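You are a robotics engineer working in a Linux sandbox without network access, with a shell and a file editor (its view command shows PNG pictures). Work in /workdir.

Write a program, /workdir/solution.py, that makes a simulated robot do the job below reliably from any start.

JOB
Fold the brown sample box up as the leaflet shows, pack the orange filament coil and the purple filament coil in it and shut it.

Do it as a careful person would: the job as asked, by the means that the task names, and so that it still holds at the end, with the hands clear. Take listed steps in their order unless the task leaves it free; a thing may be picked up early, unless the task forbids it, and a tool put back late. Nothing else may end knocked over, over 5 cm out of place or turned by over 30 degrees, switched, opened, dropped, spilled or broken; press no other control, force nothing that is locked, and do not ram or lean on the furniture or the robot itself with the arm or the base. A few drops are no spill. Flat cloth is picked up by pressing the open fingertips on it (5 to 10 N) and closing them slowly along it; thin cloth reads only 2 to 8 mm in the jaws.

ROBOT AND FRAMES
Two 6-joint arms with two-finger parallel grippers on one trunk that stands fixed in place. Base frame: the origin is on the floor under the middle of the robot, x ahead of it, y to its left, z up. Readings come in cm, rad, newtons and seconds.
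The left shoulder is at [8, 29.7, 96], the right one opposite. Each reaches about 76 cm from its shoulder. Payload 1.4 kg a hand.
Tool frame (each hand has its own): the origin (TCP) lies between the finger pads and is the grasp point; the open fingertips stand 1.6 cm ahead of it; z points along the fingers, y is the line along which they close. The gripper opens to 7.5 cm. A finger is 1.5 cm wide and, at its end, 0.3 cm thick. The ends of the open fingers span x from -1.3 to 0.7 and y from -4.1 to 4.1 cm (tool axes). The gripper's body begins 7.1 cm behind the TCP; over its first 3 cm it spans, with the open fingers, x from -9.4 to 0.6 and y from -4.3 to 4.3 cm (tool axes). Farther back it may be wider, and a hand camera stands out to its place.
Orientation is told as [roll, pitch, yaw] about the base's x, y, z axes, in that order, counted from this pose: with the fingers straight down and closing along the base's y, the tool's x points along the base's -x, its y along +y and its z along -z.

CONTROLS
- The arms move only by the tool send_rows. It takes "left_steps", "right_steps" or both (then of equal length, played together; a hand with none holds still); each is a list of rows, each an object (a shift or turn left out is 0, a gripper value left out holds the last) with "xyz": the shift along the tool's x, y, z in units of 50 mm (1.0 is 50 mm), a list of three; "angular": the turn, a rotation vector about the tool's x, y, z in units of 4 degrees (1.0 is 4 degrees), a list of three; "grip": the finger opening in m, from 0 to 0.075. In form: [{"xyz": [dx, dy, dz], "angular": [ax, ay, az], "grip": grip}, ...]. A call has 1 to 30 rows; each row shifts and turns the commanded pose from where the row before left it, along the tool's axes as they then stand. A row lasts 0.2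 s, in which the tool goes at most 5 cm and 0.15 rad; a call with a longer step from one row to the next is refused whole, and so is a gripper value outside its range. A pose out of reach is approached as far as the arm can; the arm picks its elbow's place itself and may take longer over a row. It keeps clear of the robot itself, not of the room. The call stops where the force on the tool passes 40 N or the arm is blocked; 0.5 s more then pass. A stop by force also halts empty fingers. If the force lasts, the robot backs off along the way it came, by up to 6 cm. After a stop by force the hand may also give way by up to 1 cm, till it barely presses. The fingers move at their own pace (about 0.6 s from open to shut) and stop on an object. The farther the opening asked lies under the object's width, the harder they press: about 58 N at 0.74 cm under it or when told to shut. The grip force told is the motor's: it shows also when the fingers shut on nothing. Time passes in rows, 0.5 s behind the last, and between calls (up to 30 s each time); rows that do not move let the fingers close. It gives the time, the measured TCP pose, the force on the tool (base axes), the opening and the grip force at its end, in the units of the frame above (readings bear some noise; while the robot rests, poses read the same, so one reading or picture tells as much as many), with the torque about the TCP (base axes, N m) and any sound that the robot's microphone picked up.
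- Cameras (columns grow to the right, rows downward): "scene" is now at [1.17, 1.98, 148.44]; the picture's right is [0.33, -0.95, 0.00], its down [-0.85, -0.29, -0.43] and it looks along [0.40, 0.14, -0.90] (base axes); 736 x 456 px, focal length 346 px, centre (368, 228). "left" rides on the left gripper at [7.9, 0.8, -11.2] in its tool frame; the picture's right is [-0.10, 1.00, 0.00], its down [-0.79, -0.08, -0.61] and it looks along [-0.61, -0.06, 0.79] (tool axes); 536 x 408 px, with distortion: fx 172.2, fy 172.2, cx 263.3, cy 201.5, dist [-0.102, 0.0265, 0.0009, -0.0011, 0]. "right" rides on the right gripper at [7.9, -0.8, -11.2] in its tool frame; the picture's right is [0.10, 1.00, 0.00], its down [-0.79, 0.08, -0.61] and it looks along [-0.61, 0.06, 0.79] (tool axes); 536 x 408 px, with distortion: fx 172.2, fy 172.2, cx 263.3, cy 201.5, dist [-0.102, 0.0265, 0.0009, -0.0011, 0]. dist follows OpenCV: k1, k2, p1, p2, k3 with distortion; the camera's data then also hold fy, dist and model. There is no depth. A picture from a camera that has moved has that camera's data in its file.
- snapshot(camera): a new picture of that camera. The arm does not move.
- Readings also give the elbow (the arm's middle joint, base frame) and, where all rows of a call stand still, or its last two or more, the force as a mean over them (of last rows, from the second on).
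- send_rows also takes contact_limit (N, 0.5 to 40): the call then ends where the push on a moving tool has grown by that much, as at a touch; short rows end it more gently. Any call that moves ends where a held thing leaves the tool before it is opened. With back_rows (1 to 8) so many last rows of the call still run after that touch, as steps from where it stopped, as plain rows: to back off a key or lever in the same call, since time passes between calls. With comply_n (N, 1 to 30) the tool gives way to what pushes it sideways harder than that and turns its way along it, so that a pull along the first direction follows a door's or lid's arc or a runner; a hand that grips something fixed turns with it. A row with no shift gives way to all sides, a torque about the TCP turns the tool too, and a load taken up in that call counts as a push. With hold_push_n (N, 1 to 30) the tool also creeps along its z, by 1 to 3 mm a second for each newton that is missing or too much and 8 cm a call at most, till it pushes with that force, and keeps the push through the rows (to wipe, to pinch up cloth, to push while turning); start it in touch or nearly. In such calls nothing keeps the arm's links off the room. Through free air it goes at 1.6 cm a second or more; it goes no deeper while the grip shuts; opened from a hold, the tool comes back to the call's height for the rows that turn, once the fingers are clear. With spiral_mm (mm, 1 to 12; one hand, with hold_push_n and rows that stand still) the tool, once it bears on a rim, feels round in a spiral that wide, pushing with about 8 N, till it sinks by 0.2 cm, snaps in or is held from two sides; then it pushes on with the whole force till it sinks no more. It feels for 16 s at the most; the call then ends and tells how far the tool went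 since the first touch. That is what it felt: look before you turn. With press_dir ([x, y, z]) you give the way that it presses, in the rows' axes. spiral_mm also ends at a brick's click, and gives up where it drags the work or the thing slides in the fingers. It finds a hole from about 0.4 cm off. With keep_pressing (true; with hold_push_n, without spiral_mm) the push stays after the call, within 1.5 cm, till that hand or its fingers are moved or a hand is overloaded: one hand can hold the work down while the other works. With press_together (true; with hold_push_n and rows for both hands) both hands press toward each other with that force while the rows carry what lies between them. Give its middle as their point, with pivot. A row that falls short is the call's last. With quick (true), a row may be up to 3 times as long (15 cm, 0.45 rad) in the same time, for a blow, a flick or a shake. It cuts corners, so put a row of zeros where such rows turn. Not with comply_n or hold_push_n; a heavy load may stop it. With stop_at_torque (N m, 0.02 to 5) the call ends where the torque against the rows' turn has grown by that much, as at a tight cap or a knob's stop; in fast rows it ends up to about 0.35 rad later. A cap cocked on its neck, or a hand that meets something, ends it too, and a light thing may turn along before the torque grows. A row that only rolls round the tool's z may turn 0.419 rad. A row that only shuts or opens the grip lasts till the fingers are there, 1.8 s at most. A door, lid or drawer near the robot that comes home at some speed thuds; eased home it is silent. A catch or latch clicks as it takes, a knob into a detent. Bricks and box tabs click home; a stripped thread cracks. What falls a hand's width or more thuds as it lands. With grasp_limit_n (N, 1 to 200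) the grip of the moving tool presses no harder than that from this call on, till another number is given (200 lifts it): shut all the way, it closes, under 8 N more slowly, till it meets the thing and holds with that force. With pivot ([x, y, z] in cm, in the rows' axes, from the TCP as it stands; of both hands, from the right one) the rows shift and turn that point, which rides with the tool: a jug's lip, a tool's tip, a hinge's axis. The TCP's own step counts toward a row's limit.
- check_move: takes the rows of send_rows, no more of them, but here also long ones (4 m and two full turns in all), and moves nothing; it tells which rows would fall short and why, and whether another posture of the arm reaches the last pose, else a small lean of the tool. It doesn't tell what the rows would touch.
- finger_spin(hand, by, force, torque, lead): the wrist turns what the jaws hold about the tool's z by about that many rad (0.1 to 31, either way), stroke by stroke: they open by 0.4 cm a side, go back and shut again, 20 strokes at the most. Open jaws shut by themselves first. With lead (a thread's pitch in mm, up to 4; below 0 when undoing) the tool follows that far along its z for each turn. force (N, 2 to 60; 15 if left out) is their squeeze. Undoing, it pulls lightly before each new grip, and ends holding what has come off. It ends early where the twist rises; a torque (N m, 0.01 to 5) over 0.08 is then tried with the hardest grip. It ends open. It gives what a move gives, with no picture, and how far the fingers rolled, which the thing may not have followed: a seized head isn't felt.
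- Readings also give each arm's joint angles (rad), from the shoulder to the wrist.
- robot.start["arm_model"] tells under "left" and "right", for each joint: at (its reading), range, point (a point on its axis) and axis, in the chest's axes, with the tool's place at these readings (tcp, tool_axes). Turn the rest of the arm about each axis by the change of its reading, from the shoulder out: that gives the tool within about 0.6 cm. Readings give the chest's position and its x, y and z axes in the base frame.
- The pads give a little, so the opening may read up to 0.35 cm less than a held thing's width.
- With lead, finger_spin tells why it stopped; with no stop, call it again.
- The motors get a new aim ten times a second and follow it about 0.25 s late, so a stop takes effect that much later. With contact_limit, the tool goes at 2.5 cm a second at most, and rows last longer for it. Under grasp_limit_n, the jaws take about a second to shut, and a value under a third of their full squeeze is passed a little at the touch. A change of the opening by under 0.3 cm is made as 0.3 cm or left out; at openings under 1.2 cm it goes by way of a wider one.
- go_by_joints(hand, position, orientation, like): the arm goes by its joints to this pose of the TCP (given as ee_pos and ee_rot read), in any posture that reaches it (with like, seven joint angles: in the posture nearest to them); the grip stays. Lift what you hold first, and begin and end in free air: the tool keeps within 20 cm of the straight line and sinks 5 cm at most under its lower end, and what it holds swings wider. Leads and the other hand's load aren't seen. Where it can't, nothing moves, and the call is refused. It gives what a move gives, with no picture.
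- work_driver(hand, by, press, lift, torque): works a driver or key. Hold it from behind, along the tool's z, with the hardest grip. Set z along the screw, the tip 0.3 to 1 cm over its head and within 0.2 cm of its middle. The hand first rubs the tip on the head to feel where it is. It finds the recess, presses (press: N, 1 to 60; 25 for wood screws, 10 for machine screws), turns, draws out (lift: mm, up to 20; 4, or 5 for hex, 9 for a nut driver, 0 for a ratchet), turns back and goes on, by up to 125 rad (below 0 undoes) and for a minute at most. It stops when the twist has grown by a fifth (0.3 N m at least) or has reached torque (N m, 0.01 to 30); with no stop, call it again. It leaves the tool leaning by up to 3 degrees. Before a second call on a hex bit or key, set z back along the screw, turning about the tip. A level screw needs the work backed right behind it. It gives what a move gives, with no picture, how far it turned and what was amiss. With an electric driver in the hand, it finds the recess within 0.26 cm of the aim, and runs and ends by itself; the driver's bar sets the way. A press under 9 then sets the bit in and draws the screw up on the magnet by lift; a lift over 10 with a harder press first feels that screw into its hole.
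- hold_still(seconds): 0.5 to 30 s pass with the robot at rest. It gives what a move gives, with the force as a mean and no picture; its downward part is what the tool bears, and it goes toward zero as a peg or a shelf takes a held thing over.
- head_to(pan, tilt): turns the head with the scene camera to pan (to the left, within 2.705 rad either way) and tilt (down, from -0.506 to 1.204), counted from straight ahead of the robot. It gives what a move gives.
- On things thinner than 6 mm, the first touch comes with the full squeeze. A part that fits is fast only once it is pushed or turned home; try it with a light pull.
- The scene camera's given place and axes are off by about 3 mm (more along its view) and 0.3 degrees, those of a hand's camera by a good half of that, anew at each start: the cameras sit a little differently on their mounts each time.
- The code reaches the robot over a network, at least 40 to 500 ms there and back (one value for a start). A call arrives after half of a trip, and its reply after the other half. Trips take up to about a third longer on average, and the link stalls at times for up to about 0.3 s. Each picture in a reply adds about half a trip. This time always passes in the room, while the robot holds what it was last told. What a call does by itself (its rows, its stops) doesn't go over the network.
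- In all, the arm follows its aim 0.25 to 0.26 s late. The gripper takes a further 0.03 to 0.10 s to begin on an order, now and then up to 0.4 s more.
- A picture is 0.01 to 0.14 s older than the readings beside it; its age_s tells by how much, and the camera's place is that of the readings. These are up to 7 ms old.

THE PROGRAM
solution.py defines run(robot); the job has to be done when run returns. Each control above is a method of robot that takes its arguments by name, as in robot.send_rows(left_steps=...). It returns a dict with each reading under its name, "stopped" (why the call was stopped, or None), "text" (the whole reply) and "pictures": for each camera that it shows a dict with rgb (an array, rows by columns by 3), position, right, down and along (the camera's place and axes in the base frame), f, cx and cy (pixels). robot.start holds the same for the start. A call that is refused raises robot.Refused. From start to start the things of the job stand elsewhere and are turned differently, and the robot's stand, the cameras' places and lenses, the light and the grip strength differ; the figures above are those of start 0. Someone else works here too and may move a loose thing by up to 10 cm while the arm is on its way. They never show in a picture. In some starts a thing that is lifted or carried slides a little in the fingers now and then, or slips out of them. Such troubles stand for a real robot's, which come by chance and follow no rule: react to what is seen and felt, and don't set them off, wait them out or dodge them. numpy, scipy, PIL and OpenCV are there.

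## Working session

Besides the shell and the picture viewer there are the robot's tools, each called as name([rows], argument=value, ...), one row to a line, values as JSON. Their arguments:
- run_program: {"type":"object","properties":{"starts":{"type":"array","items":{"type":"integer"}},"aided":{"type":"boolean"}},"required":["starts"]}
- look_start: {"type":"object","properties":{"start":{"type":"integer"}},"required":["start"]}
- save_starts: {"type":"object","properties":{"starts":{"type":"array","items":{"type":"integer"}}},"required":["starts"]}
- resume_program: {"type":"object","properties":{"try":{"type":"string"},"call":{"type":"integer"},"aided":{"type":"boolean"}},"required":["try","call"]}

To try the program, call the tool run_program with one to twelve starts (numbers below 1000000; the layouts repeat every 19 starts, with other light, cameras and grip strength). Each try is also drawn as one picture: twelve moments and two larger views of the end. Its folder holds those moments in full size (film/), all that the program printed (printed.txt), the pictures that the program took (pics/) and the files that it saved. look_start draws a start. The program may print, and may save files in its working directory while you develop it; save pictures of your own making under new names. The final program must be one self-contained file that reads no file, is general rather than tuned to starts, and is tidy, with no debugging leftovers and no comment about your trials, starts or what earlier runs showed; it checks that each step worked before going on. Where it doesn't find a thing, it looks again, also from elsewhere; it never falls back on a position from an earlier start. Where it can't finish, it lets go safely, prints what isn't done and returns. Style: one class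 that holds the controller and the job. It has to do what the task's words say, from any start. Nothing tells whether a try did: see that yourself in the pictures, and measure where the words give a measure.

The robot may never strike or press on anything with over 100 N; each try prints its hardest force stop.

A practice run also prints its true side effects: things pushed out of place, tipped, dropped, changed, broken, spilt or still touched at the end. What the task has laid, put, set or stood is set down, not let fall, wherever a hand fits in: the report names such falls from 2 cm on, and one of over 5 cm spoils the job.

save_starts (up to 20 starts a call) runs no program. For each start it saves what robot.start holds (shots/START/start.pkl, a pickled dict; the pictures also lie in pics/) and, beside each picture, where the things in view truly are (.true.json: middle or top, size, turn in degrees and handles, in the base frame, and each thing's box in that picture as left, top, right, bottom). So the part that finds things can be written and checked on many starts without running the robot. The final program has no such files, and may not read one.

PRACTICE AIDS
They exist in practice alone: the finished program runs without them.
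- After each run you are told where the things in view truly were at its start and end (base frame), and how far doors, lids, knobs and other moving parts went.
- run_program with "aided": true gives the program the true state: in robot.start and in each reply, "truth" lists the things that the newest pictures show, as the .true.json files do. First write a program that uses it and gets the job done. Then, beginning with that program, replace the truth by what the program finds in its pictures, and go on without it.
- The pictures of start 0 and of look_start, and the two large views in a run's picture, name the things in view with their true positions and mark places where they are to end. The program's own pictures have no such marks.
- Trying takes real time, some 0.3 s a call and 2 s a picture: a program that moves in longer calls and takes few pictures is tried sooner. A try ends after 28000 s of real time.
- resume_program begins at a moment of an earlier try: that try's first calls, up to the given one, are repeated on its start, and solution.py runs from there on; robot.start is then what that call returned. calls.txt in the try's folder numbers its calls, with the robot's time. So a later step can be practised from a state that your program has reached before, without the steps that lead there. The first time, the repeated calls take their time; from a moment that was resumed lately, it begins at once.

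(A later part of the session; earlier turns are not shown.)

```bash
cd /workdir; wc -l src/*.py; cat final.sh; cat src/c_job.py
```

```text
   461 src/a_head.py
   463 src/b_ctrl.py
   838 src/c_job.py
   118 src/dev.py
  1880 total
#!/bin/sh
cd /workdir
{ cat src/a_head.py src/b_ctrl.py src/c_job.py | grep -v '# DEV$' | python3 -c "
import sys
s=sys.stdin.read()
old='''along=along, pixel=pixel, normal=normal, offsets=offsets,
                           response=response, by_state=by_state, by_camera=by_camera, crease=crease, facing=facing)'''
new='''along=along, crease=crease, facing=facing, offsets=offsets,
                           response=response, by_state=by_state, by_camera=by_camera)'''
assert old in s
sys.stdout.write(s.replace(old,new))"
printf '\n\ndef run(robot):\n    BoxPacker(robot).work()\n'; } > solution.py
python3 -m py_compile solution.py

    # ---- trying a step till it has worked ----

    def attempt(self, done, step, tries):
        """Repeat a step till its aim is met, and tell whether it is. After a halt, let go and find the box anew.

        In sprung, a step keeps the angle and spread that the folds it is working on would have if it let go now."""
        for _ in range(tries):
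            if done():
                return True
            self.sprung = {}
            try:
                step()
                self.wary = True
            except Halted:
                for name, guess in self.sprung.items():
                    self.expect(name, *guess)
                before = self.state[BOX].copy()
                self.locate(np.arange(-30, 31, 3))
                self.wary = self.off_place(before) > 2
        return done()

    def achieve(self, failure, done, step, tries=4):
        """Attempt a step without which the job cannot go on."""
        if not self.attempt(done, step, tries):
            raise Stuck(failure)

    # ---- sliding the box ----

    def on_floor(self, hand, u, v, height, press=0.0, step=None):
        """The shut fingertips over the box's floor, v from its middle towards that hand, leaning from the other."""
        side = 1 if hand == "left" else -1
        pitch = np.interp(self.point(u, side * v, 0)[0], [27, 34], [-10, 15])  # keeps the camera clear of the trunk
        return self.at((u, side * v, height), lean(0, -90 * side, 28, pitch), 0, push=(0, 0, -press), step=step)

    def hold_floor(self, hand, u, v):
        self.swing(**{hand: self.on_floor(hand, u, v + 1.5, 10)})
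        self.look(hand)
        self.move(**{hand: [self.on_floor(hand, u, v, 2), self.on_floor(hand, u, v, CARD, step=0.7),
                            self.on_floor(hand, u, v, CARD, 4)]})
        self.insist(**{hand: [self.on_floor(hand, u, v, CARD, 17 if hand == "left" else 8)]})

    def leave_floor(self, hand, u, v, away=1.5):
        self.move(**{hand: [self.on_floor(hand, u, v, CARD), self.on_floor(hand, u, v + 1.5, 10),
                            self.on_floor(hand, u, v + away, 10 + away / 7)]})

    def carry(self, hand, place):
        """Slide the box, which that hand holds, to this x, y and yaw."""
        position, rotation = self.aimed(hand)
        tip, rotation = self.local(position + rotation @ TIPS), yawed(-self.state[2]) @ rotation
        self.state[BOX] = place
        self.loosen(0.5, 1.5)
        self.move(1.5, **{hand: [self.at(tip, rotation)]})

    def drag_box(self, place):
        """Press the fingertips on the blank and slide it towards this x, y and yaw; turning it takes both hands."""
        slant, most = 11 * np.sin(np.radians(self.state[2])), 5 if self.fold(("side", 1)) < 20 else 2
        u = dict(zip(HANDS, np.clip(40 - self.state[0] + np.array([slant, -slant]), -5, most)))
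        misses = {hand: self.solve(hand, *self.on_floor(hand, u[hand], 11, CARD)[:2])[1] for hand in HANDS}
        hands = HANDS if max(misses.values()) < 0.3 else [min(HANDS, key=misses.get)]

        def pressing(height, press=0.0, step=None):
            return {hand: self.on_floor(hand, u[hand], 11 if hands == HANDS else 5, height,
                                        press * (9 if hand == "left" else 7), step) for hand in hands}

        def through(*stages):
            self.move(**{hand: [stage[hand] for stage in stages] for hand in hands})

        self.swing(**pressing(9))
        if not any([self.glance(hand) for hand in hands]):
            self.look(hands[0])
        start = self.state[BOX].copy()
        way = np.clip(place - start, -40, 40) * [1, 1, hands == HANDS]
        through(pressing(8), pressing(2), pressing(CARD, step=0.7), pressing(CARD, 1))
        stages = [pressing(CARD, 1, 1.5)]
        for part in steps(0, 1, 1 / max(np.linalg.norm(way * [1, 1, 0.2]), 1)):
            self.state[BOX] = start + part * way
            stages.append({hand: goal._replace(push=goal.push + 4.2 * unit(goal.position - stages[-1][hand].position))
                           for hand, goal in pressing(CARD, 1, 1.5).items()})
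        through(*stages[1:])
        through(pressing(CARD), pressing(9))
        self.loosen(1, 3 if hands == HANDS else 7)
        self.look(hands[0])
        if "right" in hands:
            self.stand_by("right")

    def shift_box(self, place):
        """Take the box by the top of a side wall and slide it to this x, y and yaw."""
        side = 1 if self.state[0] + place[0] < 72 else -1

        def across(out, up, grip, step=None):
            return self.at((side * (7.65 + out), 1.5, up), lean(-90), grip, step=step)

        self.stand_by("right")
        self.swing(left=across(0, 9, 4))
        self.look("left")
        self.pinch("left", [across(0, 8, 4), across(0, 4.2, 4, 1.2)])
        self.carry("left", place)
        self.move(left=[across(0, 4.2, 3.5), across(0.3, 9, 4)])
        self.loosen(0.5, 1.5)
        self.look("left")

    def bring_box(self, place, slack=3.5):
        for _ in range(4):
            if self.off_place(place) > slack:
                (self.shift_box if self.clicks else self.drag_box)(place)

    def stand_by(self, hand):
        """Wait high up beside the box, out of the other hand's way."""
        goal = self.at((0, 14, 12), lean(0), 0) if hand == "left" else self.above(32, -25, 14, lean(0), 0)
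        self.swing(**{hand: goal})

    # ---- raising a panel from the table ----

    def jaws(self, name, inner, roll, gap, grip=None, press=0.0, step=None, even=False):
        """The left jaws across a crease: the inner fingertip so far out and up from it, the outer raised by roll."""
        crease = CREASES[name]
        outward = np.append(polar(1, crease.bearing), 0)
        aside = -np.sign(lean(crease.yaw)[:, 1] @ outward) * gap / 2
        point = self.at(np.append(crease.place, inner[1]) + inner[0] * outward, lean(crease.yaw, crease.bearing, roll),
                        gap if grip is None else grip, aside, (0, 0, -press), step)
        return point._replace(contact=TIPS) if even else point

    def most_roll(self, name, inner, gap):
        """How far the left arm can roll its jaws at this crease."""
        joints = self.aim["left"]
        for roll in range(15, CREASES[name].roll + 1, 5):
            joints, miss = self.solve("left", *self.jaws(name, inner, roll + 2, gap)[:2], joints)
            if miss > 0.3:
                return max(roll - 5, 15)
        return roll

    def review(self, name, angle, spread, shift=0.4):
        """Look at a panel that has just been let go."""
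        self.anchor("left")
        self.expect(name, angle, spread)
        self.loosen(shift, 2 * shift)
        self.look("left")

    def pry(self, name):
        """Pinch the panel between its crease and its edge and roll the hand, so that it stays up a little."""
        out, up = polar(CREASES[name].width, self.fold(name))
        gap, most = min(out + 1.9, OPEN), min(self.most_roll(name, (0, CARD), out), 45)
        inner, level = out + 0.55 - gap, -2.3
        landed = self.jaws(name, (inner, CARD), level, gap, press=11, even=True)
        self.move(left=[self.jaws(name, (inner, 1.4 + up), level, gap),
                        self.jaws(name, (inner, CARD), level, gap, step=0.5)])
        self.move(left=[landed] + [landed._replace(grip=grip, step=ONE_ROW) for grip in steps(gap, out - 0.2, 0.45)]
                  + [self.jaws(name, (-0.3, CARD), roll, out + 0.1, out - (0.5 if roll < 24 else 0.8),
                               min(17, 11 + 2 * (roll + 3)), ONE_ROW)
                     for roll in np.r_[[level + 1] * 3, steps(level + 1, 16, 3.2), steps(16, most, 5)]])
        self.move(left=[self.jaws(name, (-0.3, 0.6), most, OPEN), self.jaws(name, (-0.5, 4), 0.7 * most, OPEN),
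                        self.jaws(name, (-1, 5.5), -2, OPEN)])
        self.review(name, self.fold(name) + 10, 8)

    def bend(self, name, angle, place):
        """Clamp the raised panel's edge, slide the box to its place by it, and lay the panel over to this angle."""
        width, start = CREASES[name].width, self.fold(name)
        out, up = polar(width, start)
        depth = min(up - 0.1, 2.4)
        radius = width - depth

        def clamped(angle):
            inner = polar(radius, angle) + polar(CARD / 2, angle + 90) + [0, CARD / 2]
            return self.jaws(name, inner, angle - 90, CARD, 0, 3, ONE_ROW)

        path = [self.jaws(name, (out - 6, up + 1.5), 0, OPEN),
                self.jaws(name, (out - 6, up - depth + 0.3), 0, OPEN, step=1)]
        for rising in np.arange(start, 89, 8):
            edge, gap = polar(width, rising), min(depth / np.tan(np.radians(rising)), out) + CARD
            path.append(self.jaws(name, (edge[0] + 0.15 - gap, edge[1] - depth + 0.15), 0, gap, press=3, step=ONE_ROW))
        self.move(left=path + [clamped(90)])
        self.check_grasp("left")
        if self.off_place(place) > 0.7:
            self.carry("left", place)
        angle = min(angle, 90 + self.most_roll(name, polar(radius, 135), CARD))
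        self.move(left=[clamped(a) for a in steps(90, angle, 5)])
        self.wait(2)
        rest = 0.6 * angle - 5
        out, up = polar(width, rest)
        self.move(left=[clamped(a) for a in steps(angle, 82, 7)]
                  + [self.jaws(name, (out - 5, up - 1.5), 0, OPEN, step=1),
                     self.jaws(name, (out - 5, up + 1.5), 0, OPEN)])
        self.review(name, rest, 10, 0.7)

    def press_over(self, name, angle):
        """With one fingertip holding the box down behind the crease, lay the panel over with the other."""
        width, press = CREASES[name].width, 20
        out, up = polar(width, self.fold(name))
        behind = min(6.7 - out, width + 0.8)
        roll = min(self.most_roll(name, (-behind, CARD), 4), 35)
        radius = min(behind * np.sin(np.radians(roll)), width - 1.2)

        def pressing(angle):
            span = polar(radius, angle) + polar(CARD / 2, angle - 90) + [behind, -0.3]
            return self.jaws(name, (-behind, 0.45), bearing_of(span), np.hypot(*span),
                             press=press, step=ONE_ROW, even=True)

        path = [self.jaws(name, (-behind, up + 1.5), 2, OPEN),
                self.jaws(name, (-behind, CARD), 2, OPEN, step=1.2),
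                self.jaws(name, (-behind, CARD), 2, OPEN, press=press)]
        shut = behind * np.cos(np.radians(roll)) + CARD
        path += [self.jaws(name, (-behind, CARD + 0.15 * part), 2 + part * (roll - 2),
                           OPEN + part ** 2 * (shut - OPEN), press=press, step=ONE_ROW) for part in steps(0, 1, 0.11)]
        self.move(left=path + [pressing(a) for a in steps(90 + roll, angle, 5)])
        self.wait(2)
        rest = 0.6 * angle - 8
        self.move(left=[self.jaws(name, (-behind, CARD), 15, OPEN, press=15, step=1),
                        self.jaws(name, (-behind, CARD), 2, OPEN, step=1),
                        self.jaws(name, (-behind, width + 1.5), 2, OPEN)])
        self.review(name, rest, 10, 0.7)

    def crease(self, name, least, rest, place):
        """With the box at this place, work a panel up step by step towards the rest angle."""
        if self.fold(name) < 22:
            cramped = (self.state[0] - place[0]) * polar(1, CREASES[name].bearing)[0] > 1.5  # no room to roll the hand
            self.bring_box(place, 1.5 if cramped else 3.5)
        self.swing(left=self.jaws(name, (-1, 9), -2, OPEN))
        self.move(left=[self.jaws(name, (-1, 4 + polar(3, self.fold(name))[1]), -2, OPEN)])
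        self.look("left")
        if self.off_place(place) > 6 and self.fold(name) < 22:
            raise Halted("the box has been moved")
        presses = 0
        for _ in range(7):
            if self.fold(name) >= least or presses == 2:
                break
            try:
                if self.fold(name) < 22:
                    self.pry(name)
                elif self.fold(name) < 46:
                    self.bend(name, min(130, (rest + 5) / 0.6), place)
                else:
                    self.press_over(name, min((rest + 10) / 0.6 + 10 * presses, 178))
                    presses += 1
            except Halted:
                self.back_off("left", 9)
                self.review(name, self.fold(name) + 10, 12, 0.8)
        self.move(left=[self.jaws(name, (-3, 9), 0, OPEN)])
        self.review(name, self.fold(name), 5)

    def raise_panel(self, name, least, rest, place):
        self.achieve(f"a panel does not stay up: {name}", lambda: self.fold(name) > least - 5,
                     lambda: self.crease(name, least, rest, place))

    def lay_side(self, side):
        """While the right hand holds the box down, lay a side wall far over, so that it springs back upright."""
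        name, hold = ("side", side), (-0.75 - 1.75 * side, 4)

        def touching(out, up, inward=0.0, down=0.0, step=None):
            return self.at((side * (7.65 + out), 4, up), lean(-90, -90, 18), 0,
                           push=(-side * inward, 0, -down), step=step)

        out, force, inside = polar(5.8, self.fold(name))[0], 3.0, -3.7
        self.swing(left=touching(out + 2, 10))
        self.hold_floor("right", *hold)
        self.sprung[name] = 72, 6
        self.move(left=[touching(out + 2, 9), touching(out + 2, 4), touching(out + 0.4, 4, step=0.8),
                        touching(0.4, 4, 1.5, step=0.7), touching(-1.5, 3.6, force, step=0.6),
                        touching(inside, 3.1, force, 1, 0.5)])
        with suppress(Halted):
            for _ in range(4):
                short = side * self.tip("left")[0] - 7.65 - inside
                if short < 0.2:
                    break
                force += min(1.2 * short, 1.5)
                self.move(left=[touching(inside, 3.1, force, 1)])
            self.move(left=[touching(inside, 2.9, force, 3, 0.3)])
            self.wait(1)
        self.move(left=[touching(inside, 3.3, step=1), touching(-2, 4.2), touching(1.5, 4.5), touching(1.5, 10)])
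        self.leave_floor("right", *hold, 27)
        for end in (-1, 1):
            self.expect(("ear", side, end), -2, 4)
        self.review(name, 80, 5, 0.5)

    def raise_side(self, side):
        name = ("side", side)
        self.raise_panel(name, 48, 70, (self.far_x if side > 0 else self.near_x, 17, 0))
< truncated lines 297-582 >
... - 5), step)

    def lower_lid(self):
        """With the right hand against the front wall, push the back wall upright and the lid half down."""
        back, rest = self.fold("back"), self.fold("lid")
        self.move(right=[self.nudging("right", (-11, 4.6), 52), self.nudging("right", (-8.6, 4.6), 52, step=0.7)],
                  left=self.beyond_lid() + [self.nudging("left", lid_face(back - 5, rest, 6.5), 62)])
        stages = ((back, 0, 6, 62, 1, 0), (65, 8, 5, 62, 2, 5), (80, 10, 4.6, 60, 3, 10),
                  (90, 18, 4.5, 56, 3, 20), (90, 32, 4.8, 52, 3, 25), (90, 46, 5.4, 47, 2.5, 30))
        for back, lid, radius, roll, force, dip in stages:
            push = polar(force, dip)
            self.move(left=[self.nudging("left", lid_face(back, max(lid, rest), radius), roll, -push, 0.6)],
                      right=[self.nudging("right", (-8.55, 4.6), 52, (0.4 * push[0], 0))])
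        self.move(left=[self.on_lid(58, 2)])
        self.move(right=[self.nudging("right", (-12.5, 5.5), 52), self.nudging("right", (-14, 13), 45)])
        self.expect("back", 89, 1.5)
        self.expect("lid", 62, 4.1)
        self.expect("flap", self.fold("flap") + 3, 3)
        self.loosen(0.8, 2)
        self.glance("right")
        if self.fold("lid") < 48:
            raise Halted("the lid does not come down")

    def tuck_flap(self):
        """Fold the flap under with the right fingertips and lead it down behind the front wall."""
        def guiding(lid, flap, push=(0, 0), step=0.5):
            return self.nudging("right", lid_face(90, lid, 3.4, flap), 32, push, step)

        start, rest = self.fold("lid"), self.fold("flap")
        self.move(right=[guiding(start, rest - 30, step=2), guiding(start, rest - 4)])
        stages = ((start, rest + 12, (1, 0), 2), (start, 98, (2, 0), 2.5), (start + 1, 114, (2.5, 0), 3),
                  (71, 112, (2.5, -0.5), 4), (76, 106, (2, -1), 5))
        for lid, flap, push, force in stages:
            self.move(right=[guiding(lid, flap, push)], left=[self.on_lid(lid - start + 58, force)])
        self.move(left=[self.on_lid(76, 5)],
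                  right=[self.nudging("right", (-8.5, 7.8), 35, step=0.6), self.nudging("right", (-14, 12), 45)])
        self.expect("lid", 80, 4.1)
        self.expect("flap", 95, 6)
        self.loosen(0.6, 2)
        self.glance("right")
        if self.fold("flap") < 80:
            raise Halted("the flap is not behind the front wall")

    def press_lid(self):
        """Press the lid home with both hands, let go, and give it time to spring back."""
        def pressing(lid, force, step=None):
            return self.nudging("right", lid_face(90, lid, 13.5), 30, (0, -force), step)

        self.move(right=[self.nudging("right", (-9, 13), 35), pressing(70, 0)])
        self.insist(right=[pressing(90, 4, 0.5)], left=[self.on_lid(90, 4, 0.3)])
        self.insist(right=[pressing(90, 9)])
        self.wait(3)
        self.move(left=[self.on_lid(90, 0), self.nudging("left", (7, 13), 30)])
        self.move(right=[pressing(90, 0), self.nudging("right", (-5.5, 8), 30, step=0.5),
                         self.nudging("right", (-14, 14), 45)])
        self.wait(3)

    def lid_lies_level(self):
        """Whether the lid hides the coils, and its green print comes as near to the front wall as on a shut box."""
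        camera = self.rectified("right", self.picture("right"))
        along = np.arange(-6.5, 6, 0.2)
        grid = np.array([[self.point(u, v, 5.85) for u in np.arange(-4, 4, 0.2)] for v in along])
        view = cv2.remap(colour_features(camera.rgb), project(camera, grid).astype(np.float32), None, cv2.INTER_LINEAR)
        green, lit = view[..., 2] - view[..., 1] / 2, view[..., 0] > np.median(view[..., 0]) - 0.5
        printed = (np.maximum(green - np.percentile(green[lit], 25), 0) * lit).mean(1)
        return printed[along < -3.6].max() > 0.12 and (green < np.median(green) - 0.5).mean() < 0.04

    def close_lid(self):
        self.bring_box(self.lid_place)
        self.swing(left=self.beyond_lid()[0], right=self.nudging("right", (-15, 10), 45))
        self.look("right")
        self.sprung.update(back=(55, 9), lid=(45, 12), flap=(70, 6))
        with suppress(Halted):
            self.lower_lid()
            self.tuck_flap()
            self.press_lid()
            self.is_shut = self.lid_lies_level()
        if not self.is_shut:
            self.expect("back", 45, 10)
            self.expect("lid", 20, 10)
            self.insist(right=[self.nudging("right", (-14, 14), 45)])
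            self.insist(left=self.beyond_lid()[::-1])
            raise Halted("the lid has not stayed shut")

    # ---- the coils ----

    def on_coil(self, middle, bearing, pitch, height, grip=None, step=None, press=0.0):
        """The right jaws across a coil's wall, on its right as seen along a bearing."""
        x, y = middle + polar(COIL_WALL, bearing - 90)
        return self.above(x, y, height, lean(bearing, pitch=pitch), grip, step, press)

    def over_coil(self, middle, bearing, pitch, height, grip=None):
        """The right hand high over a coil; over a far one it stays back a little, so that the arm is not stretched."""
        return self.on_coil(middle - polar(max(pitch - 15, 0) / 6, bearing), bearing, pitch, height, grip)

    def from_shoulder(self, place):
        return place - self.arms["right"].points[0, :2]

    def reaching(self, middle, least=None):
        """A place's bearing from the right shoulder, and the least pitch that reaches it with a bent elbow."""
        bearing = bearing_of(self.from_shoulder(middle))
        if least is None:  # near the trunk, the camera must stay clear of it
            least = np.interp(np.linalg.norm(self.from_shoulder(middle)), [20, 30], [-10, 15])
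        for pitch in np.maximum(least, [least, 15, 25, 31, 37, 42, 47]):
            joints, miss = self.solve("right", *self.on_coil(middle, bearing, pitch, 4)[:2])
            if miss < 0.1 and joints[ELBOW] > (0.85 if pitch < 40 else 0.55):
                break
        return bearing, pitch

    def take_coil(self, colour):
        """See where a coil lies now and lift it by its wall; gives its place and the hand's bearing and pitch."""
        for _ in range(3):
            aim = self.coils[colour]
            self.swing(right=self.over_coil(aim, *self.reaching(aim), 9, 5.5))
            middle = find_coil(self.rectified("right", self.picture("right")), colour)
            if middle is None and self.wary:
                raise Halted("the coil is not where it was")
            self.coils[colour] = aim if middle is None else middle
            if np.linalg.norm(self.coils[colour] - aim) < 3:
                break
        grasp = (self.coils[colour], *self.reaching(self.coils[colour]))
        self.reach("right", [self.over_coil(*grasp, 8, 5.5), self.on_coil(*grasp, 4),
                             self.on_coil(*grasp, 0.3, step=1)])
        self.move(right=[self.on_coil(*grasp, 0.3, 0)] * 7, grasp_limit_n=30)
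        self.check_grasp("right", *COIL_GRIP)
        self.move(right=[self.on_coil(*grasp, 2.5, step=1)])
        self.check_grasp("right", *COIL_GRIP)
        return grasp

    def set_coil(self, middle, bearing, pitch, base):
        """Lower the held coil onto what lies so high, and let go."""
        place = (middle, bearing, pitch)
        self.insist(right=[self.on_coil(*place, base + 2, step=1.5),
                           self.on_coil(*place, base + 0.3, step=0.7, press=2)])
        self.move(right=[self.on_coil(*place, base + 0.3, 2.7)] * 3 + [self.on_coil(*place, 10, step=1.5)],
                  grasp_limit_n=200)

    def room(self, middle):
        """The free room round a coil at this place, to the box and to where it and the right fingers will be."""
        rotations, shifts = placed_panels(self.state)
        box = np.vstack([SIDES[name][0] @ rotation[:2, :2].T + shift[:2]
                         for name, rotation, shift in zip(NAMES, rotations, shifts)])
        x, y, _ = self.front_place
        zones = [list(product((self.far_x - 14, self.near_x + 14), (-4, 60))),
                 list(product((x - 11.5, x + 11.5), (y - 16.5, 60))), list(product((x - 2, x + 7), (y - 22, 60)))]
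        return -max(cv2.pointPolygonTest(cv2.convexHull(np.float32(points)), tuple(map(float, middle)), True)
                    for points in [box] + zones) - COIL_RADIUS

    def put_aside(self, colour):
        """Move a coil to the nearest free spot on the table."""
        def cost(spot):
            crowded = max(1.5 - self.room(spot), 0) + sum(max(13.5 - np.linalg.norm(spot - self.coils[other]), 0)
                                                         for other in COILS if other != colour)
            reach, present = (np.linalg.norm(self.from_shoulder(place)) for place in (spot, self.coils[colour]))
            return np.linalg.norm(spot - self.coils[colour]) + 8 * (crowded + max(min(present, 27) - reach, 0))

        self.find_coils(*COILS)
        spots = product(np.arange(self.table.near + 6, 58), np.arange(self.table.right + 3.5, 0))
        spot = min(map(np.array, spots), key=cost)
        place = (spot, *self.reaching(spot, self.take_coil(colour)[2]))
        self.move(right=[self.on_coil(*place, 3)])
        self.set_coil(*place, 0)
        self.find_coils(*COILS)

    def clear_coils(self):
        """Put aside the coils that lie where the box is to be folded."""
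        self.find_coils(*COILS)
        for colour in COILS:
            self.attempt(lambda: self.room(self.coils[colour]) > -0.3, lambda: self.put_aside(colour), 3)

    def off_middle(self, colour):
        """Where a coil lies, in (u, v) from its place in the box."""
        return self.local([*self.coils[colour], TABLE])[:2] - COIL_PLACE

    def check_coil(self, colour, base):
        """From over the box, see where this coil has got to."""
        camera = self.picture("right")
        self.track("right", camera)
        middle = find_coil(self.rectified("right", camera), colour, base)
        if middle is None:
            self.find_coils(colour)
        else:
            self.coils[colour] = middle

    def centre_coil(self, colour, base):
        """Draw a coil that lies or leans in the box to the middle, from within its ring."""
        def within(off, height, step=None):
            return self.at((*(COIL_PLACE + off), height), lean(0, pitch=20), 0, step=step)

        start = self.off_middle(colour)
        self.swing(right=within(start, 11))
        self.move(right=[within(start, base + 0.6, 1.5), within(-2.9 * unit(start), base + 0.6, 0.6),
                         within(0, base + 1, 1), within(0, 10)])
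        self.check_coil(colour, base)

    def pack_coil(self, colour, base):
        """Lay a coil in the box, on what lies so high. If the box has been moved, the coil is put back first."""
        if np.abs(self.off_middle(colour)).max() < 7.5:
            return self.centre_coil(colour, base)
        try:
            *origin, pitch = self.take_coil(colour)
            self.reach("right", [self.over_coil(*origin, pitch, 12)])
            self.swing(right=self.on_coil(self.point(*COIL_PLACE, 0)[:2], self.state[2], pitch, 11.5))
            self.check_grasp("right", *COIL_GRIP)
            self.look("right")
        except Halted:
            if COIL_GRIP[0] < self.gap("right") < COIL_GRIP[1] and self.grip["right"] == 0:
                back = (self.coils[colour], *self.reaching(self.coils[colour]))
                self.swing(right=self.over_coil(*back, 12))
                self.set_coil(*back, 0)
            self.find_coils(colour)
            raise
        middle = self.point(*COIL_PLACE, 0)[:2]
        self.move(right=[self.on_coil(middle, self.state[2], pitch, 8)])
        self.set_coil(middle, self.state[2], pitch, base)
        self.check_coil(colour, base)

    # ---- the job ----

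    def lay_out(self):
        """Find the things, learn the arms' errors from the blank, and choose where the box is worked."""
        self.state[BOX] = 40, 10, 0  # the search of the table takes the blank's outline from any place in view
        self.table = find_table(self.locate(np.arange(-180, 180, 3)))
        self.near_x = max(38, self.table.near + 13)
        self.far_x = np.clip(self.table.far - 17, 33, min(self.near_x, 42))
        front_x = max(38, self.table.near + 8.5)
        self.front_place, self.lid_place = (front_x, 8 - 0.6 * (front_x - 38), 0), (front_x, 6, 0)
        x, y = np.clip(self.state[:2] - [3, 0], [30, 8], [42, 22])
        for k in range(2):
            self.swing(left=self.above(x, y + 12 + 3 * k, 10 - 4 * k, lean(-10 - 40 * k, -30, 15 + 20 * k), 0),
                       right=self.above(x, y - 22 - 3 * k, 14 - 3 * k, lean(30 + 30 * k, 60, 30 + 10 * k), 0))
            for hand in HANDS:
                self.glance(hand)
        self.back_off("left")
        self.clear_coils()
        place = (self.far_x, 19, 0)
        self.achieve("the blank cannot be brought within reach", lambda: self.off_place(place) < 2.5,
                     lambda: self.bring_box(place, 2.5))

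    def fold_up(self):
        """Follow the leaflet. The inner wall is creased first, as it is the handle by which the box is held."""
        far, near = (self.far_x, 10, 0), (self.near_x, 10, 0)
        ears = [("ear", side, 1) for side in (-1, 1)]
        self.raise_panel("inner", 37, 45, (self.far_x, 19, 0))
        for side in (1, -1):
            self.raise_side(side)
        self.clear_coils()
        self.fold_ears()
        self.fold_front()
        self.attempt(lambda: min(map(self.fold, ears)) >= 86, self.tuck_ears, 2)
        self.raise_panel("flap", 64, 72, far)
        self.raise_panel(("wing", 1), 86, 88, far)
        self.raise_panel(("wing", -1), 86, 88, near)
        self.achieve("the back wall does not come up", lambda: self.fold("back") > 22, self.raise_back)

    def pack(self):
        self.find_coils(*COILS)
        for level, colour in enumerate(sorted(COILS, key=lambda colour: self.coils[colour][0])):
            self.achieve(f"the {colour} coil is not in the box", lambda: np.abs(self.off_middle(colour)).max() < 1.2,
                         lambda: self.pack_coil(colour, CARD + level * COIL_HEIGHT), tries=7)

    def shut(self):
        self.achieve("the lid does not stay shut", lambda: self.is_shut, self.close_lid)

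    def work(self):
        """Do the whole job, and end with the hands clear."""
        stages = [("laying out the blank", self.lay_out), ("folding the box", self.fold_up),
                  ("packing the coils", self.pack), ("shutting the box", self.shut)]
        try:
            while stages:
                stages[0][1]()
                stages.pop(0)
        except (Stuck, Halted, self.robot.Refused) as trouble:
            print(f"Not done: {', '.join(name for name, _ in stages)} ({trouble}).")
        with suppress(Halted, self.robot.Refused):
            self.park(*HANDS)
```

```bash
cd /workdir; sed -n 292,590p src/c_job.py
```

```text
        return self.at(tip, rotation @ tool, grip, push=(0, 0, -press), step=step)

    def twist_ear(self, hand, ear, angle, press):
        """Pinch an ear from above and turn it this far in, so that it springs back to about a right angle."""
        start, height = max(self.fold(ear), -10), 3.9
        gap = min(3.5 + 0.12 * (start - self.fold(ear)), OPEN) if self.wary else OPEN
        self.swing(**{hand: self.on_ear(ear, start, 9, gap)})
        self.glance(hand)
        self.pinch(hand, [self.on_ear(ear, start, 6.5, gap), self.on_ear(ear, start, height, gap, step=1)])
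        self.sprung[ear] = 50, 10
        self.move(**{hand: [self.on_ear(ear, a, height, 0, np.interp(a, [0, 70], [0, press]), ONE_ROW)
                            for a in steps(start, angle, 6)]})
        rest = 0.6 * angle - 5
        self.move(**{hand: [self.on_ear(ear, a, height, 0, press, ONE_ROW) for a in steps(angle, rest, 7)]
                     + [self.on_ear(ear, rest, height, 3), self.on_ear(ear, rest, 9, 3)]})
        self.expect(ear, rest - 8, 8)
        del self.sprung[ear]
        self.expect(("side", ear[1]), self.fold(("side", ear[1])), 3)
        self.loosen(0.7, 3)
        self.look(hand)

    def on_inner(self, u, radius, grip, step=None, front=0.0, roll=None, force=0.0):
        """The right jaws across the inner wall, so far up it; it stands on the front wall's end and leans by roll."""
        roll = self.fold("top") + self.fold("inner") - 93 if roll is None else roll
        out, up = polar(5.81, front) + polar(0.68, front + self.fold("top")) + polar(radius, 90 + roll)
        return self.at((u, -8.15 - out, CARD / 2 + up), lean(0, -90, roll, 12 if u else 22), grip,
                       push=(0, *polar(force, 90 - front)), step=step)

    def take_inner(self, u):
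        self.swing(right=raised(self.on_inner(u, 8, 4.5), 6))
        self.look("right")
        self.pinch("right", [self.on_inner(u, 7.5, 4.5), self.on_inner(u, 3.6, 4.5, 1.2)])

    def leave_inner(self, u):
        self.move(right=[self.on_inner(u, 3.6, 4.5), self.on_inner(u, 8, 4.5), raised(self.on_inner(u, 8, 4.5), 6)])

    def fold_three_ears(self, ears):
        """The right hand holds the box by its inner wall while the left one turns these ears in."""
        place = (self.front_place[0], 16, 0)
        self.bring_box(place, 6.5)
        self.stand_by("left")
        self.take_inner(5)
        self.carry("right", place)
        for ear in ears:
            for _ in range(2):
                if self.fold(ear) < EAR_IN:
                    self.twist_ear("left", ear, 160 if ear[2] > 0 else 152, 3)
        self.stand_by("left")
        self.carry("right", self.front_place)
        self.leave_inner(5)

    def fold_last_ear(self, ear):
        """The left hand holds the box down while the right one turns this ear in."""
        self.bring_box(self.front_place)
        self.hold_floor("left", 0, 11)
        self.twist_ear("right", ear, 150, 0)
        self.swing(right=self.at((0, -20, 13), lean(0, 90, 30), 0))
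        self.leave_floor("left", 0, 11)

    def fold_ears(self):
        *ears, last = ("ear", 1, 1), ("ear", -1, 1), ("ear", -1, -1), ("ear", 1, -1)
        self.achieve("the ears do not stay in", lambda: min(map(self.fold, ears)) >= EAR_IN,
                     lambda: self.fold_three_ears(ears))
        self.achieve("the last ear does not stay in", lambda: self.fold(last) >= EAR_IN,
                     lambda: self.fold_last_ear(last))

    # ---- the front wall ----

    def lift_front(self):
        """Lift the front wall by the inner wall, so that it stays half up."""
        self.take_inner(0)
        self.sprung["front"] = 30, 9
        start = self.fold("top") + self.fold("inner") - 93
        self.move(right=[self.on_inner(0, 3.6, 0, ONE_ROW, a, np.interp(a, [0, 52, 77], [start, 8, 17]), 3.5)
                         for a in steps(0, 77, 4)])
        self.move(right=[self.on_inner(0, 3.6, 0, ONE_ROW, a, np.interp(a, [40, 77], [-6, 17]))
                         for a in steps(77, 40, 6)]
                  + [self.on_inner(0, 3.6, 4.5, None, 39, -7), self.on_inner(0, 8, 4.5, None, 39, -7)])
        self.expect("front", 38, 6)
        self.expect("inner", self.fold("inner") + 5, 4)

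    def straddle(self, outer, inner, push, step):
        """One right fingertip outside the front wall, the other over the inner wall, both given as (v, w)."""
        span = np.subtract(inner, outer)
        gap, roll = np.hypot(*span), bearing_of(span)
        return self.at((1, *outer), lean(0, 90, roll, 10), gap, -gap / 2, (0, *push), step)._replace(contact=TIPS)

    def folding(self, height, top, total, radius, ahead, down):
        """The outer fingertip so high on the upright front wall, the inner one so far along the inner wall."""
        return self.straddle((-8.3, height), inner_face(90, top, total, radius), (ahead, -down), 0.4)

    def on_front(self, height, grip, press=0.0, pitch=10, step=0.5):
        """The right jaws across the folded front wall."""
        return self.at((1, -7.8, height), lean(0, pitch=pitch), grip, push=(0, 0, -press), step=step)

    def raise_front(self):
        """Push the front wall upright and begin to fold the inner wall over."""
        def pushing(front, off=0.0, force=0.0, step=None):
            total, roll = self.fold("top") + self.fold("inner"), np.interp(front, [0, 60], [52, 62])
            if total > 72:  # the inner wall already hangs over the box, so the front wall itself takes the push
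                outer = [-8.3 - off, CARD / 2] + polar(3.5, 180 - front)
                return self.straddle(outer, outer + polar(6.6, 58), (force, 0), step)
            inner = inner_face(front, self.fold("top"), total + 5 * force, 4) - [off, 0]
            return self.straddle(inner - polar(np.clip(inner[1] - 2.6, CARD, 6.2), roll), inner, (force, 0), step)

        self.swing(right=raised(pushing(self.fold("front"), 4), 7))
        self.move(right=[pushing(self.fold("front"), 4)])
        self.look("right")
        start = self.fold("front")
        if start < 22:
            raise Halted("the front wall has not come up")
        self.sprung.update(front=(42, 9), inner=(65, 10))
        self.move(right=[pushing(start, 3.5), pushing(start, step=1)]
                  + [pushing(a, 0, 1.5, ONE_ROW) for a in steps(start, 88, 3.5)])
        self.move(right=[self.folding(3.6, 25, 58, 3, 3, 1), self.folding(3.6, 28, 64, 2.2, 2, 3)])
        self.expect("front", 89, 2)
        self.expect("top", self.fold("top") + 4, 3)
        self.expect("inner", max(self.fold("inner"), 58), 4)
        for side in (-1, 1):
            self.expect(("ear", side, -1), 92, 3)

    def on_back_ears(self, height, gap, press=0.0, step=None):
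        """The open left fingers laid across the top edges of both back ears."""
        v = 7.82 + polar(3.7, (self.fold(("ear", -1, 1)) + self.fold(("ear", 1, 1))) / 2)[0]
        return self.at((0, v - 1.7, height - 0.3), lean(-90, -90, 55), gap, push=(0, -0.22 * press, -press), step=step)

    def pull_sides(self):
        """Press on the back ears and draw them together, which stands the side walls upright."""
        self.move(left=[self.on_floor("left", 1, 2.5, CARD), self.on_floor("left", 1, 4, 10),
                        self.on_back_ears(10, OPEN)])
        self.glance("left")
        self.sprung.update({("ear", side, 1): (70, 5) for side in (-1, 1)})
        self.move(left=[self.on_back_ears(7.5, OPEN), self.on_back_ears(6.2, OPEN, 0, 0.5),
                        self.on_back_ears(6.2, OPEN, 8, 0.5)])
        self.move(left=[self.on_back_ears(6.2 - 0.7 * part, OPEN - 2.4 * part, 10, ONE_ROW)
                        for part in steps(0, 1, 0.15)])

    def lock_inner(self):
        """Fold the top and the inner wall over, pinch that to the front wall, and press its tabs home with the palm."""
        self.insist(right=[self.folding(2.8, 50, 90, 1.9, 4, 5), self.folding(2.2, 70, 112, 1.9, 5, 10)])
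        for slope, radius, ahead, down in ((38, 1.9, 5, 16), (45, 2.1, 5, 18), (55, 2.4, 4, 16),
                                           (65, 2.8, 2, 10), (75, 3.2, 2, 8)):
            v, w = inner_face(90, 90, 90 + slope, radius)
            height = w - (v + 8.3) / np.tan(np.radians(slope))
            self.insist(right=[self.folding(height, 90, 90 + slope, radius, ahead, down)])
        self.insist(right=[self.on_front(1.3, 2.3, 4, 25, 1), self.on_front(0.7, 2, 7, 30)])
        for gap, press in ((0.95, 13), (1.0, 16), (0.9, 18), (0.95, 20), (1.05, 20)):
            self.insist(right=[self.on_front(0.6, 0, 8, 30)] * 6)
            locked = self.clicks  # one more press after the click seats the wall fully
            self.insist(right=[self.on_front(0.6, gap, 8, 30)] * 2 + [self.on_front(0.6, gap, 8, 42, 1)])
            with suppress(Halted):
                for pitch in (48, 53):
                    self.move(right=[self.on_front(0.8, gap, press, pitch, 1)._replace(contact=PALM)] * 4)
            if locked:
                break
        self.insist(right=[self.on_front(0.8, 1.3, 3, 30, 1), self.on_front(1.5, 1.3, 0, 10, 1)],
                    left=[self.on_back_ears(6.5, 6), self.on_back_ears(10, 6)])
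        if not self.clicks:
            raise Halted("the tabs have not clicked home")
        self.leave_front()

    def leave_front(self):
        self.move(right=[self.on_front(1.5, 3.5), self.on_front(9, 3.5, step=2)])

    def close_front(self):
        self.bring_box(self.front_place)
        self.hold_floor("left", 1, 2.5)
        if self.fold("front") < 22:
            self.lift_front()
        self.raise_front()
        self.pull_sides()
        self.lock_inner()

    def fold_front(self):
        self.achieve("the inner wall's tabs do not click home", lambda: self.clicks, self.close_front)
        for name, angle in (("front", 90), ("top", 85), ("inner", 95)):
            self.expect(name, angle, 0.7)
        for side in (-1, 1):
            self.expect(("side", side), 90, 1)
            self.expect(("ear", side, -1), 90, 0.5)
            self.expect(("ear", side, 1), 70, 6)
        self.loosen(0.6, 2)

    def tuck_ear(self, side):
        """Sweep a back ear round and pinch it against its side wall, so that it stays at a right angle."""
        def sweeping(angle, height=4.0, grip=None, step=ONE_ROW):
            along, across = polar(4.2, angle)
            gap = min(across + np.interp(angle, [140, 180], [0.9, 0]) + 2 * CARD, OPEN)
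            return self.at((side * (7.35 - across + gap / 2), 8.62 + along, height), lean(-90, -90, 27),
                           gap if grip is None else grip, step=step)

        ear = ("ear", side, 1)
        self.swing(left=sweeping(max(self.fold(ear) - 25, 15), 9.5))
        self.look("left")
        start = max(self.fold(ear) - 25, 15)
        self.sprung[ear] = 85, 7
        self.move(left=[sweeping(start, 7, step=2.5), sweeping(start, step=1.2)]
                  + [sweeping(a) for a in steps(start, 180, 6)] + [sweeping(180, grip=0)] * 4)
        self.move(left=[sweeping(a) for a in steps(180, 85, 12)] + [sweeping(80, 9.5, step=2.5)])
        self.expect(ear, 97, 6)
        self.look("left")

    def tuck_ears(self):
        """The right hand holds the box by its front wall while the left one sets the back ears."""
        self.swing(right=self.on_front(9, 3.5))
        self.look("right")
        self.move(right=[self.on_front(7.5, 3.5, step=2), self.on_front(1.5, 3.5, step=1.2), self.on_front(1.5, 0.9),
                         self.on_front(1.5, 0, 3)])
        self.check_grasp("right", 0.5)
        if self.off_place(self.front_place) > 2:
            self.carry("right", self.front_place)
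        for side in (-1, 1):
            if self.fold(("ear", side, 1)) < 86:
                self.tuck_ear(side)
        self.stand_by("left")
        self.carry("right", (self.far_x, 10, 0))
        self.leave_front()
        self.stand_by("right")

    # ---- the back wall and the lid ----

    def on_flap(self, back, roll, radius, grip, step=None):
        """The left jaws across the flap while the back wall and the lid stand at this angle."""
        out, up = polar(21.14, back) + polar(radius, 90 + roll)
        return self.at((0, 8.15 + out, CARD / 2 + up), lean(0, 90, roll, 15), grip, step=step)

    def nudging(self, hand, place, roll, push=(0, 0), step=None):
        """The shut fingertips at (v, w), pointing towards the other hand by roll."""
        return self.at((0, *place), lean(0, -90 if hand == "left" else 90, roll, 10), 0, push=(0, *push), step=step)

    def lift_back(self):
        """Lift the back wall and the lid by the flap, so that they stay up a little."""
        self.swing(left=self.on_flap(0, self.fold("flap") - 90, 9, 4.5))
        self.look("left")
        start = self.fold("flap") - 90
        self.pinch("left", [self.on_flap(0, start, 6.5, 4.5), self.on_flap(0, start, 3, 4.5, 1.2)])
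        self.sprung["back"] = 12, 4.1
        self.move(left=[self.on_flap(a, start + 0.9 * a, 3, 0, ONE_ROW) for a in steps(0, 62, 3)])
        self.move(left=[self.on_flap(a, start + 0.9 * a, 3, 0, ONE_ROW) for a in steps(62, 31, 4)]
                  + [self.on_flap(30, start + 28, 3, 4.5), self.on_flap(30, start + 28, 8, 4.5),
                     self.on_flap(30, 0, 11, 4.5)])
        self.expect("back", 16, 3)
        self.expect("lid", 1, 2)
        self.look("left")

    def beyond_lid(self):
        """The way of the left fingertips from above, round the flap and down behind the lid."""
        back, lid = self.fold("back"), self.fold("lid")
        return [self.nudging("left", lid_face(back + 12, lid, 24), 20, step=3)] + [
            self.nudging("left", lid_face(max(back - 8, 7), lid, radius), 52) for radius in (21, 13)]

    def raise_back(self):
        """While the right hand holds the box down, push the back wall upright once."""
        self.bring_box(self.lid_place, 2)
        self.swing(left=self.on_flap(self.fold("back"), -15, 9, 4.5))
        self.hold_floor("right", 1, -2)
        if self.fold("back") < 10:
            self.lift_back()
        back, lid = self.fold("back"), self.fold("lid")
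        self.move(left=self.beyond_lid())
        self.sprung["back"] = 25, 5
        self.move(left=[self.nudging("left", lid_face(a, lid + 4, np.interp(a, [30, 70], [13, 7])), 52,
                                     (-1.5, 0), ONE_ROW) for a in np.r_[steps(max(back - 8, 7), 93, 4), 93, 93]])
        self.expect("back", 33, 4.1)
        self.expect("lid", 1, 2)
        self.move(left=[self.nudging("left", lid_face(a, lid, radius), 52) for a, radius in ((65, 7), (45, 11))]
                  + self.beyond_lid()[::-1])
        self.leave_floor("right", 1, -2, 27)
        self.look("right")

    def on_lid(self, lid, force, step=0.6):
        return self.nudging("left", lid_face(90, lid, 6), 42, -polar(force, lid - 5), step)

    def lower_lid(self):
        """With the right hand against the front wall, push the back wall upright and the lid half down."""
        back, rest = self.fold("back"), self.fold("lid")
        self.move(right=[self.nudging("right", (-11, 4.6), 52), self.nudging("right", (-8.6, 4.6), 52, step=0.7)],
                  left=self.beyond_lid() + [self.nudging("left", lid_face(back - 5, rest, 6.5), 62)])
        stages = ((back, 0, 6, 62, 1, 0), (65, 8, 5, 62, 2, 5), (80, 10, 4.6, 60, 3, 10),
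                  (90, 18, 4.5, 56, 3, 20), (90, 32, 4.8, 52, 3, 25), (90, 46, 5.4, 47, 2.5, 30))
        for back, lid, radius, roll, force, dip in stages:
            push = polar(force, dip)
            self.move(left=[self.nudging("left", lid_face(back, max(lid, rest), radius), roll, -push, 0.6)],
                      right=[self.nudging("right", (-8.55, 4.6), 52, (0.4 * push[0], 0))])
        self.move(left=[self.on_lid(58, 2)])
        self.move(right=[self.nudging("right", (-12.5, 5.5), 52), self.nudging("right", (-14, 13), 45)])
        self.expect("back", 89, 1.5)
        self.expect("lid", 62, 4.1)
        self.expect("flap", self.fold("flap") + 3, 3)
        self.loosen(0.8, 2)
        self.glance("right")
        if self.fold("lid") < 48:
            raise Halted("the lid does not come down")

    def tuck_flap(self):
        """Fold the flap under with the right fingertips and lead it down behind the front wall."""
        def guiding(lid, flap, push=(0, 0), step=0.5):
            return self.nudging("right", lid_face(90, lid, 3.4, flap), 32, push, step)
```

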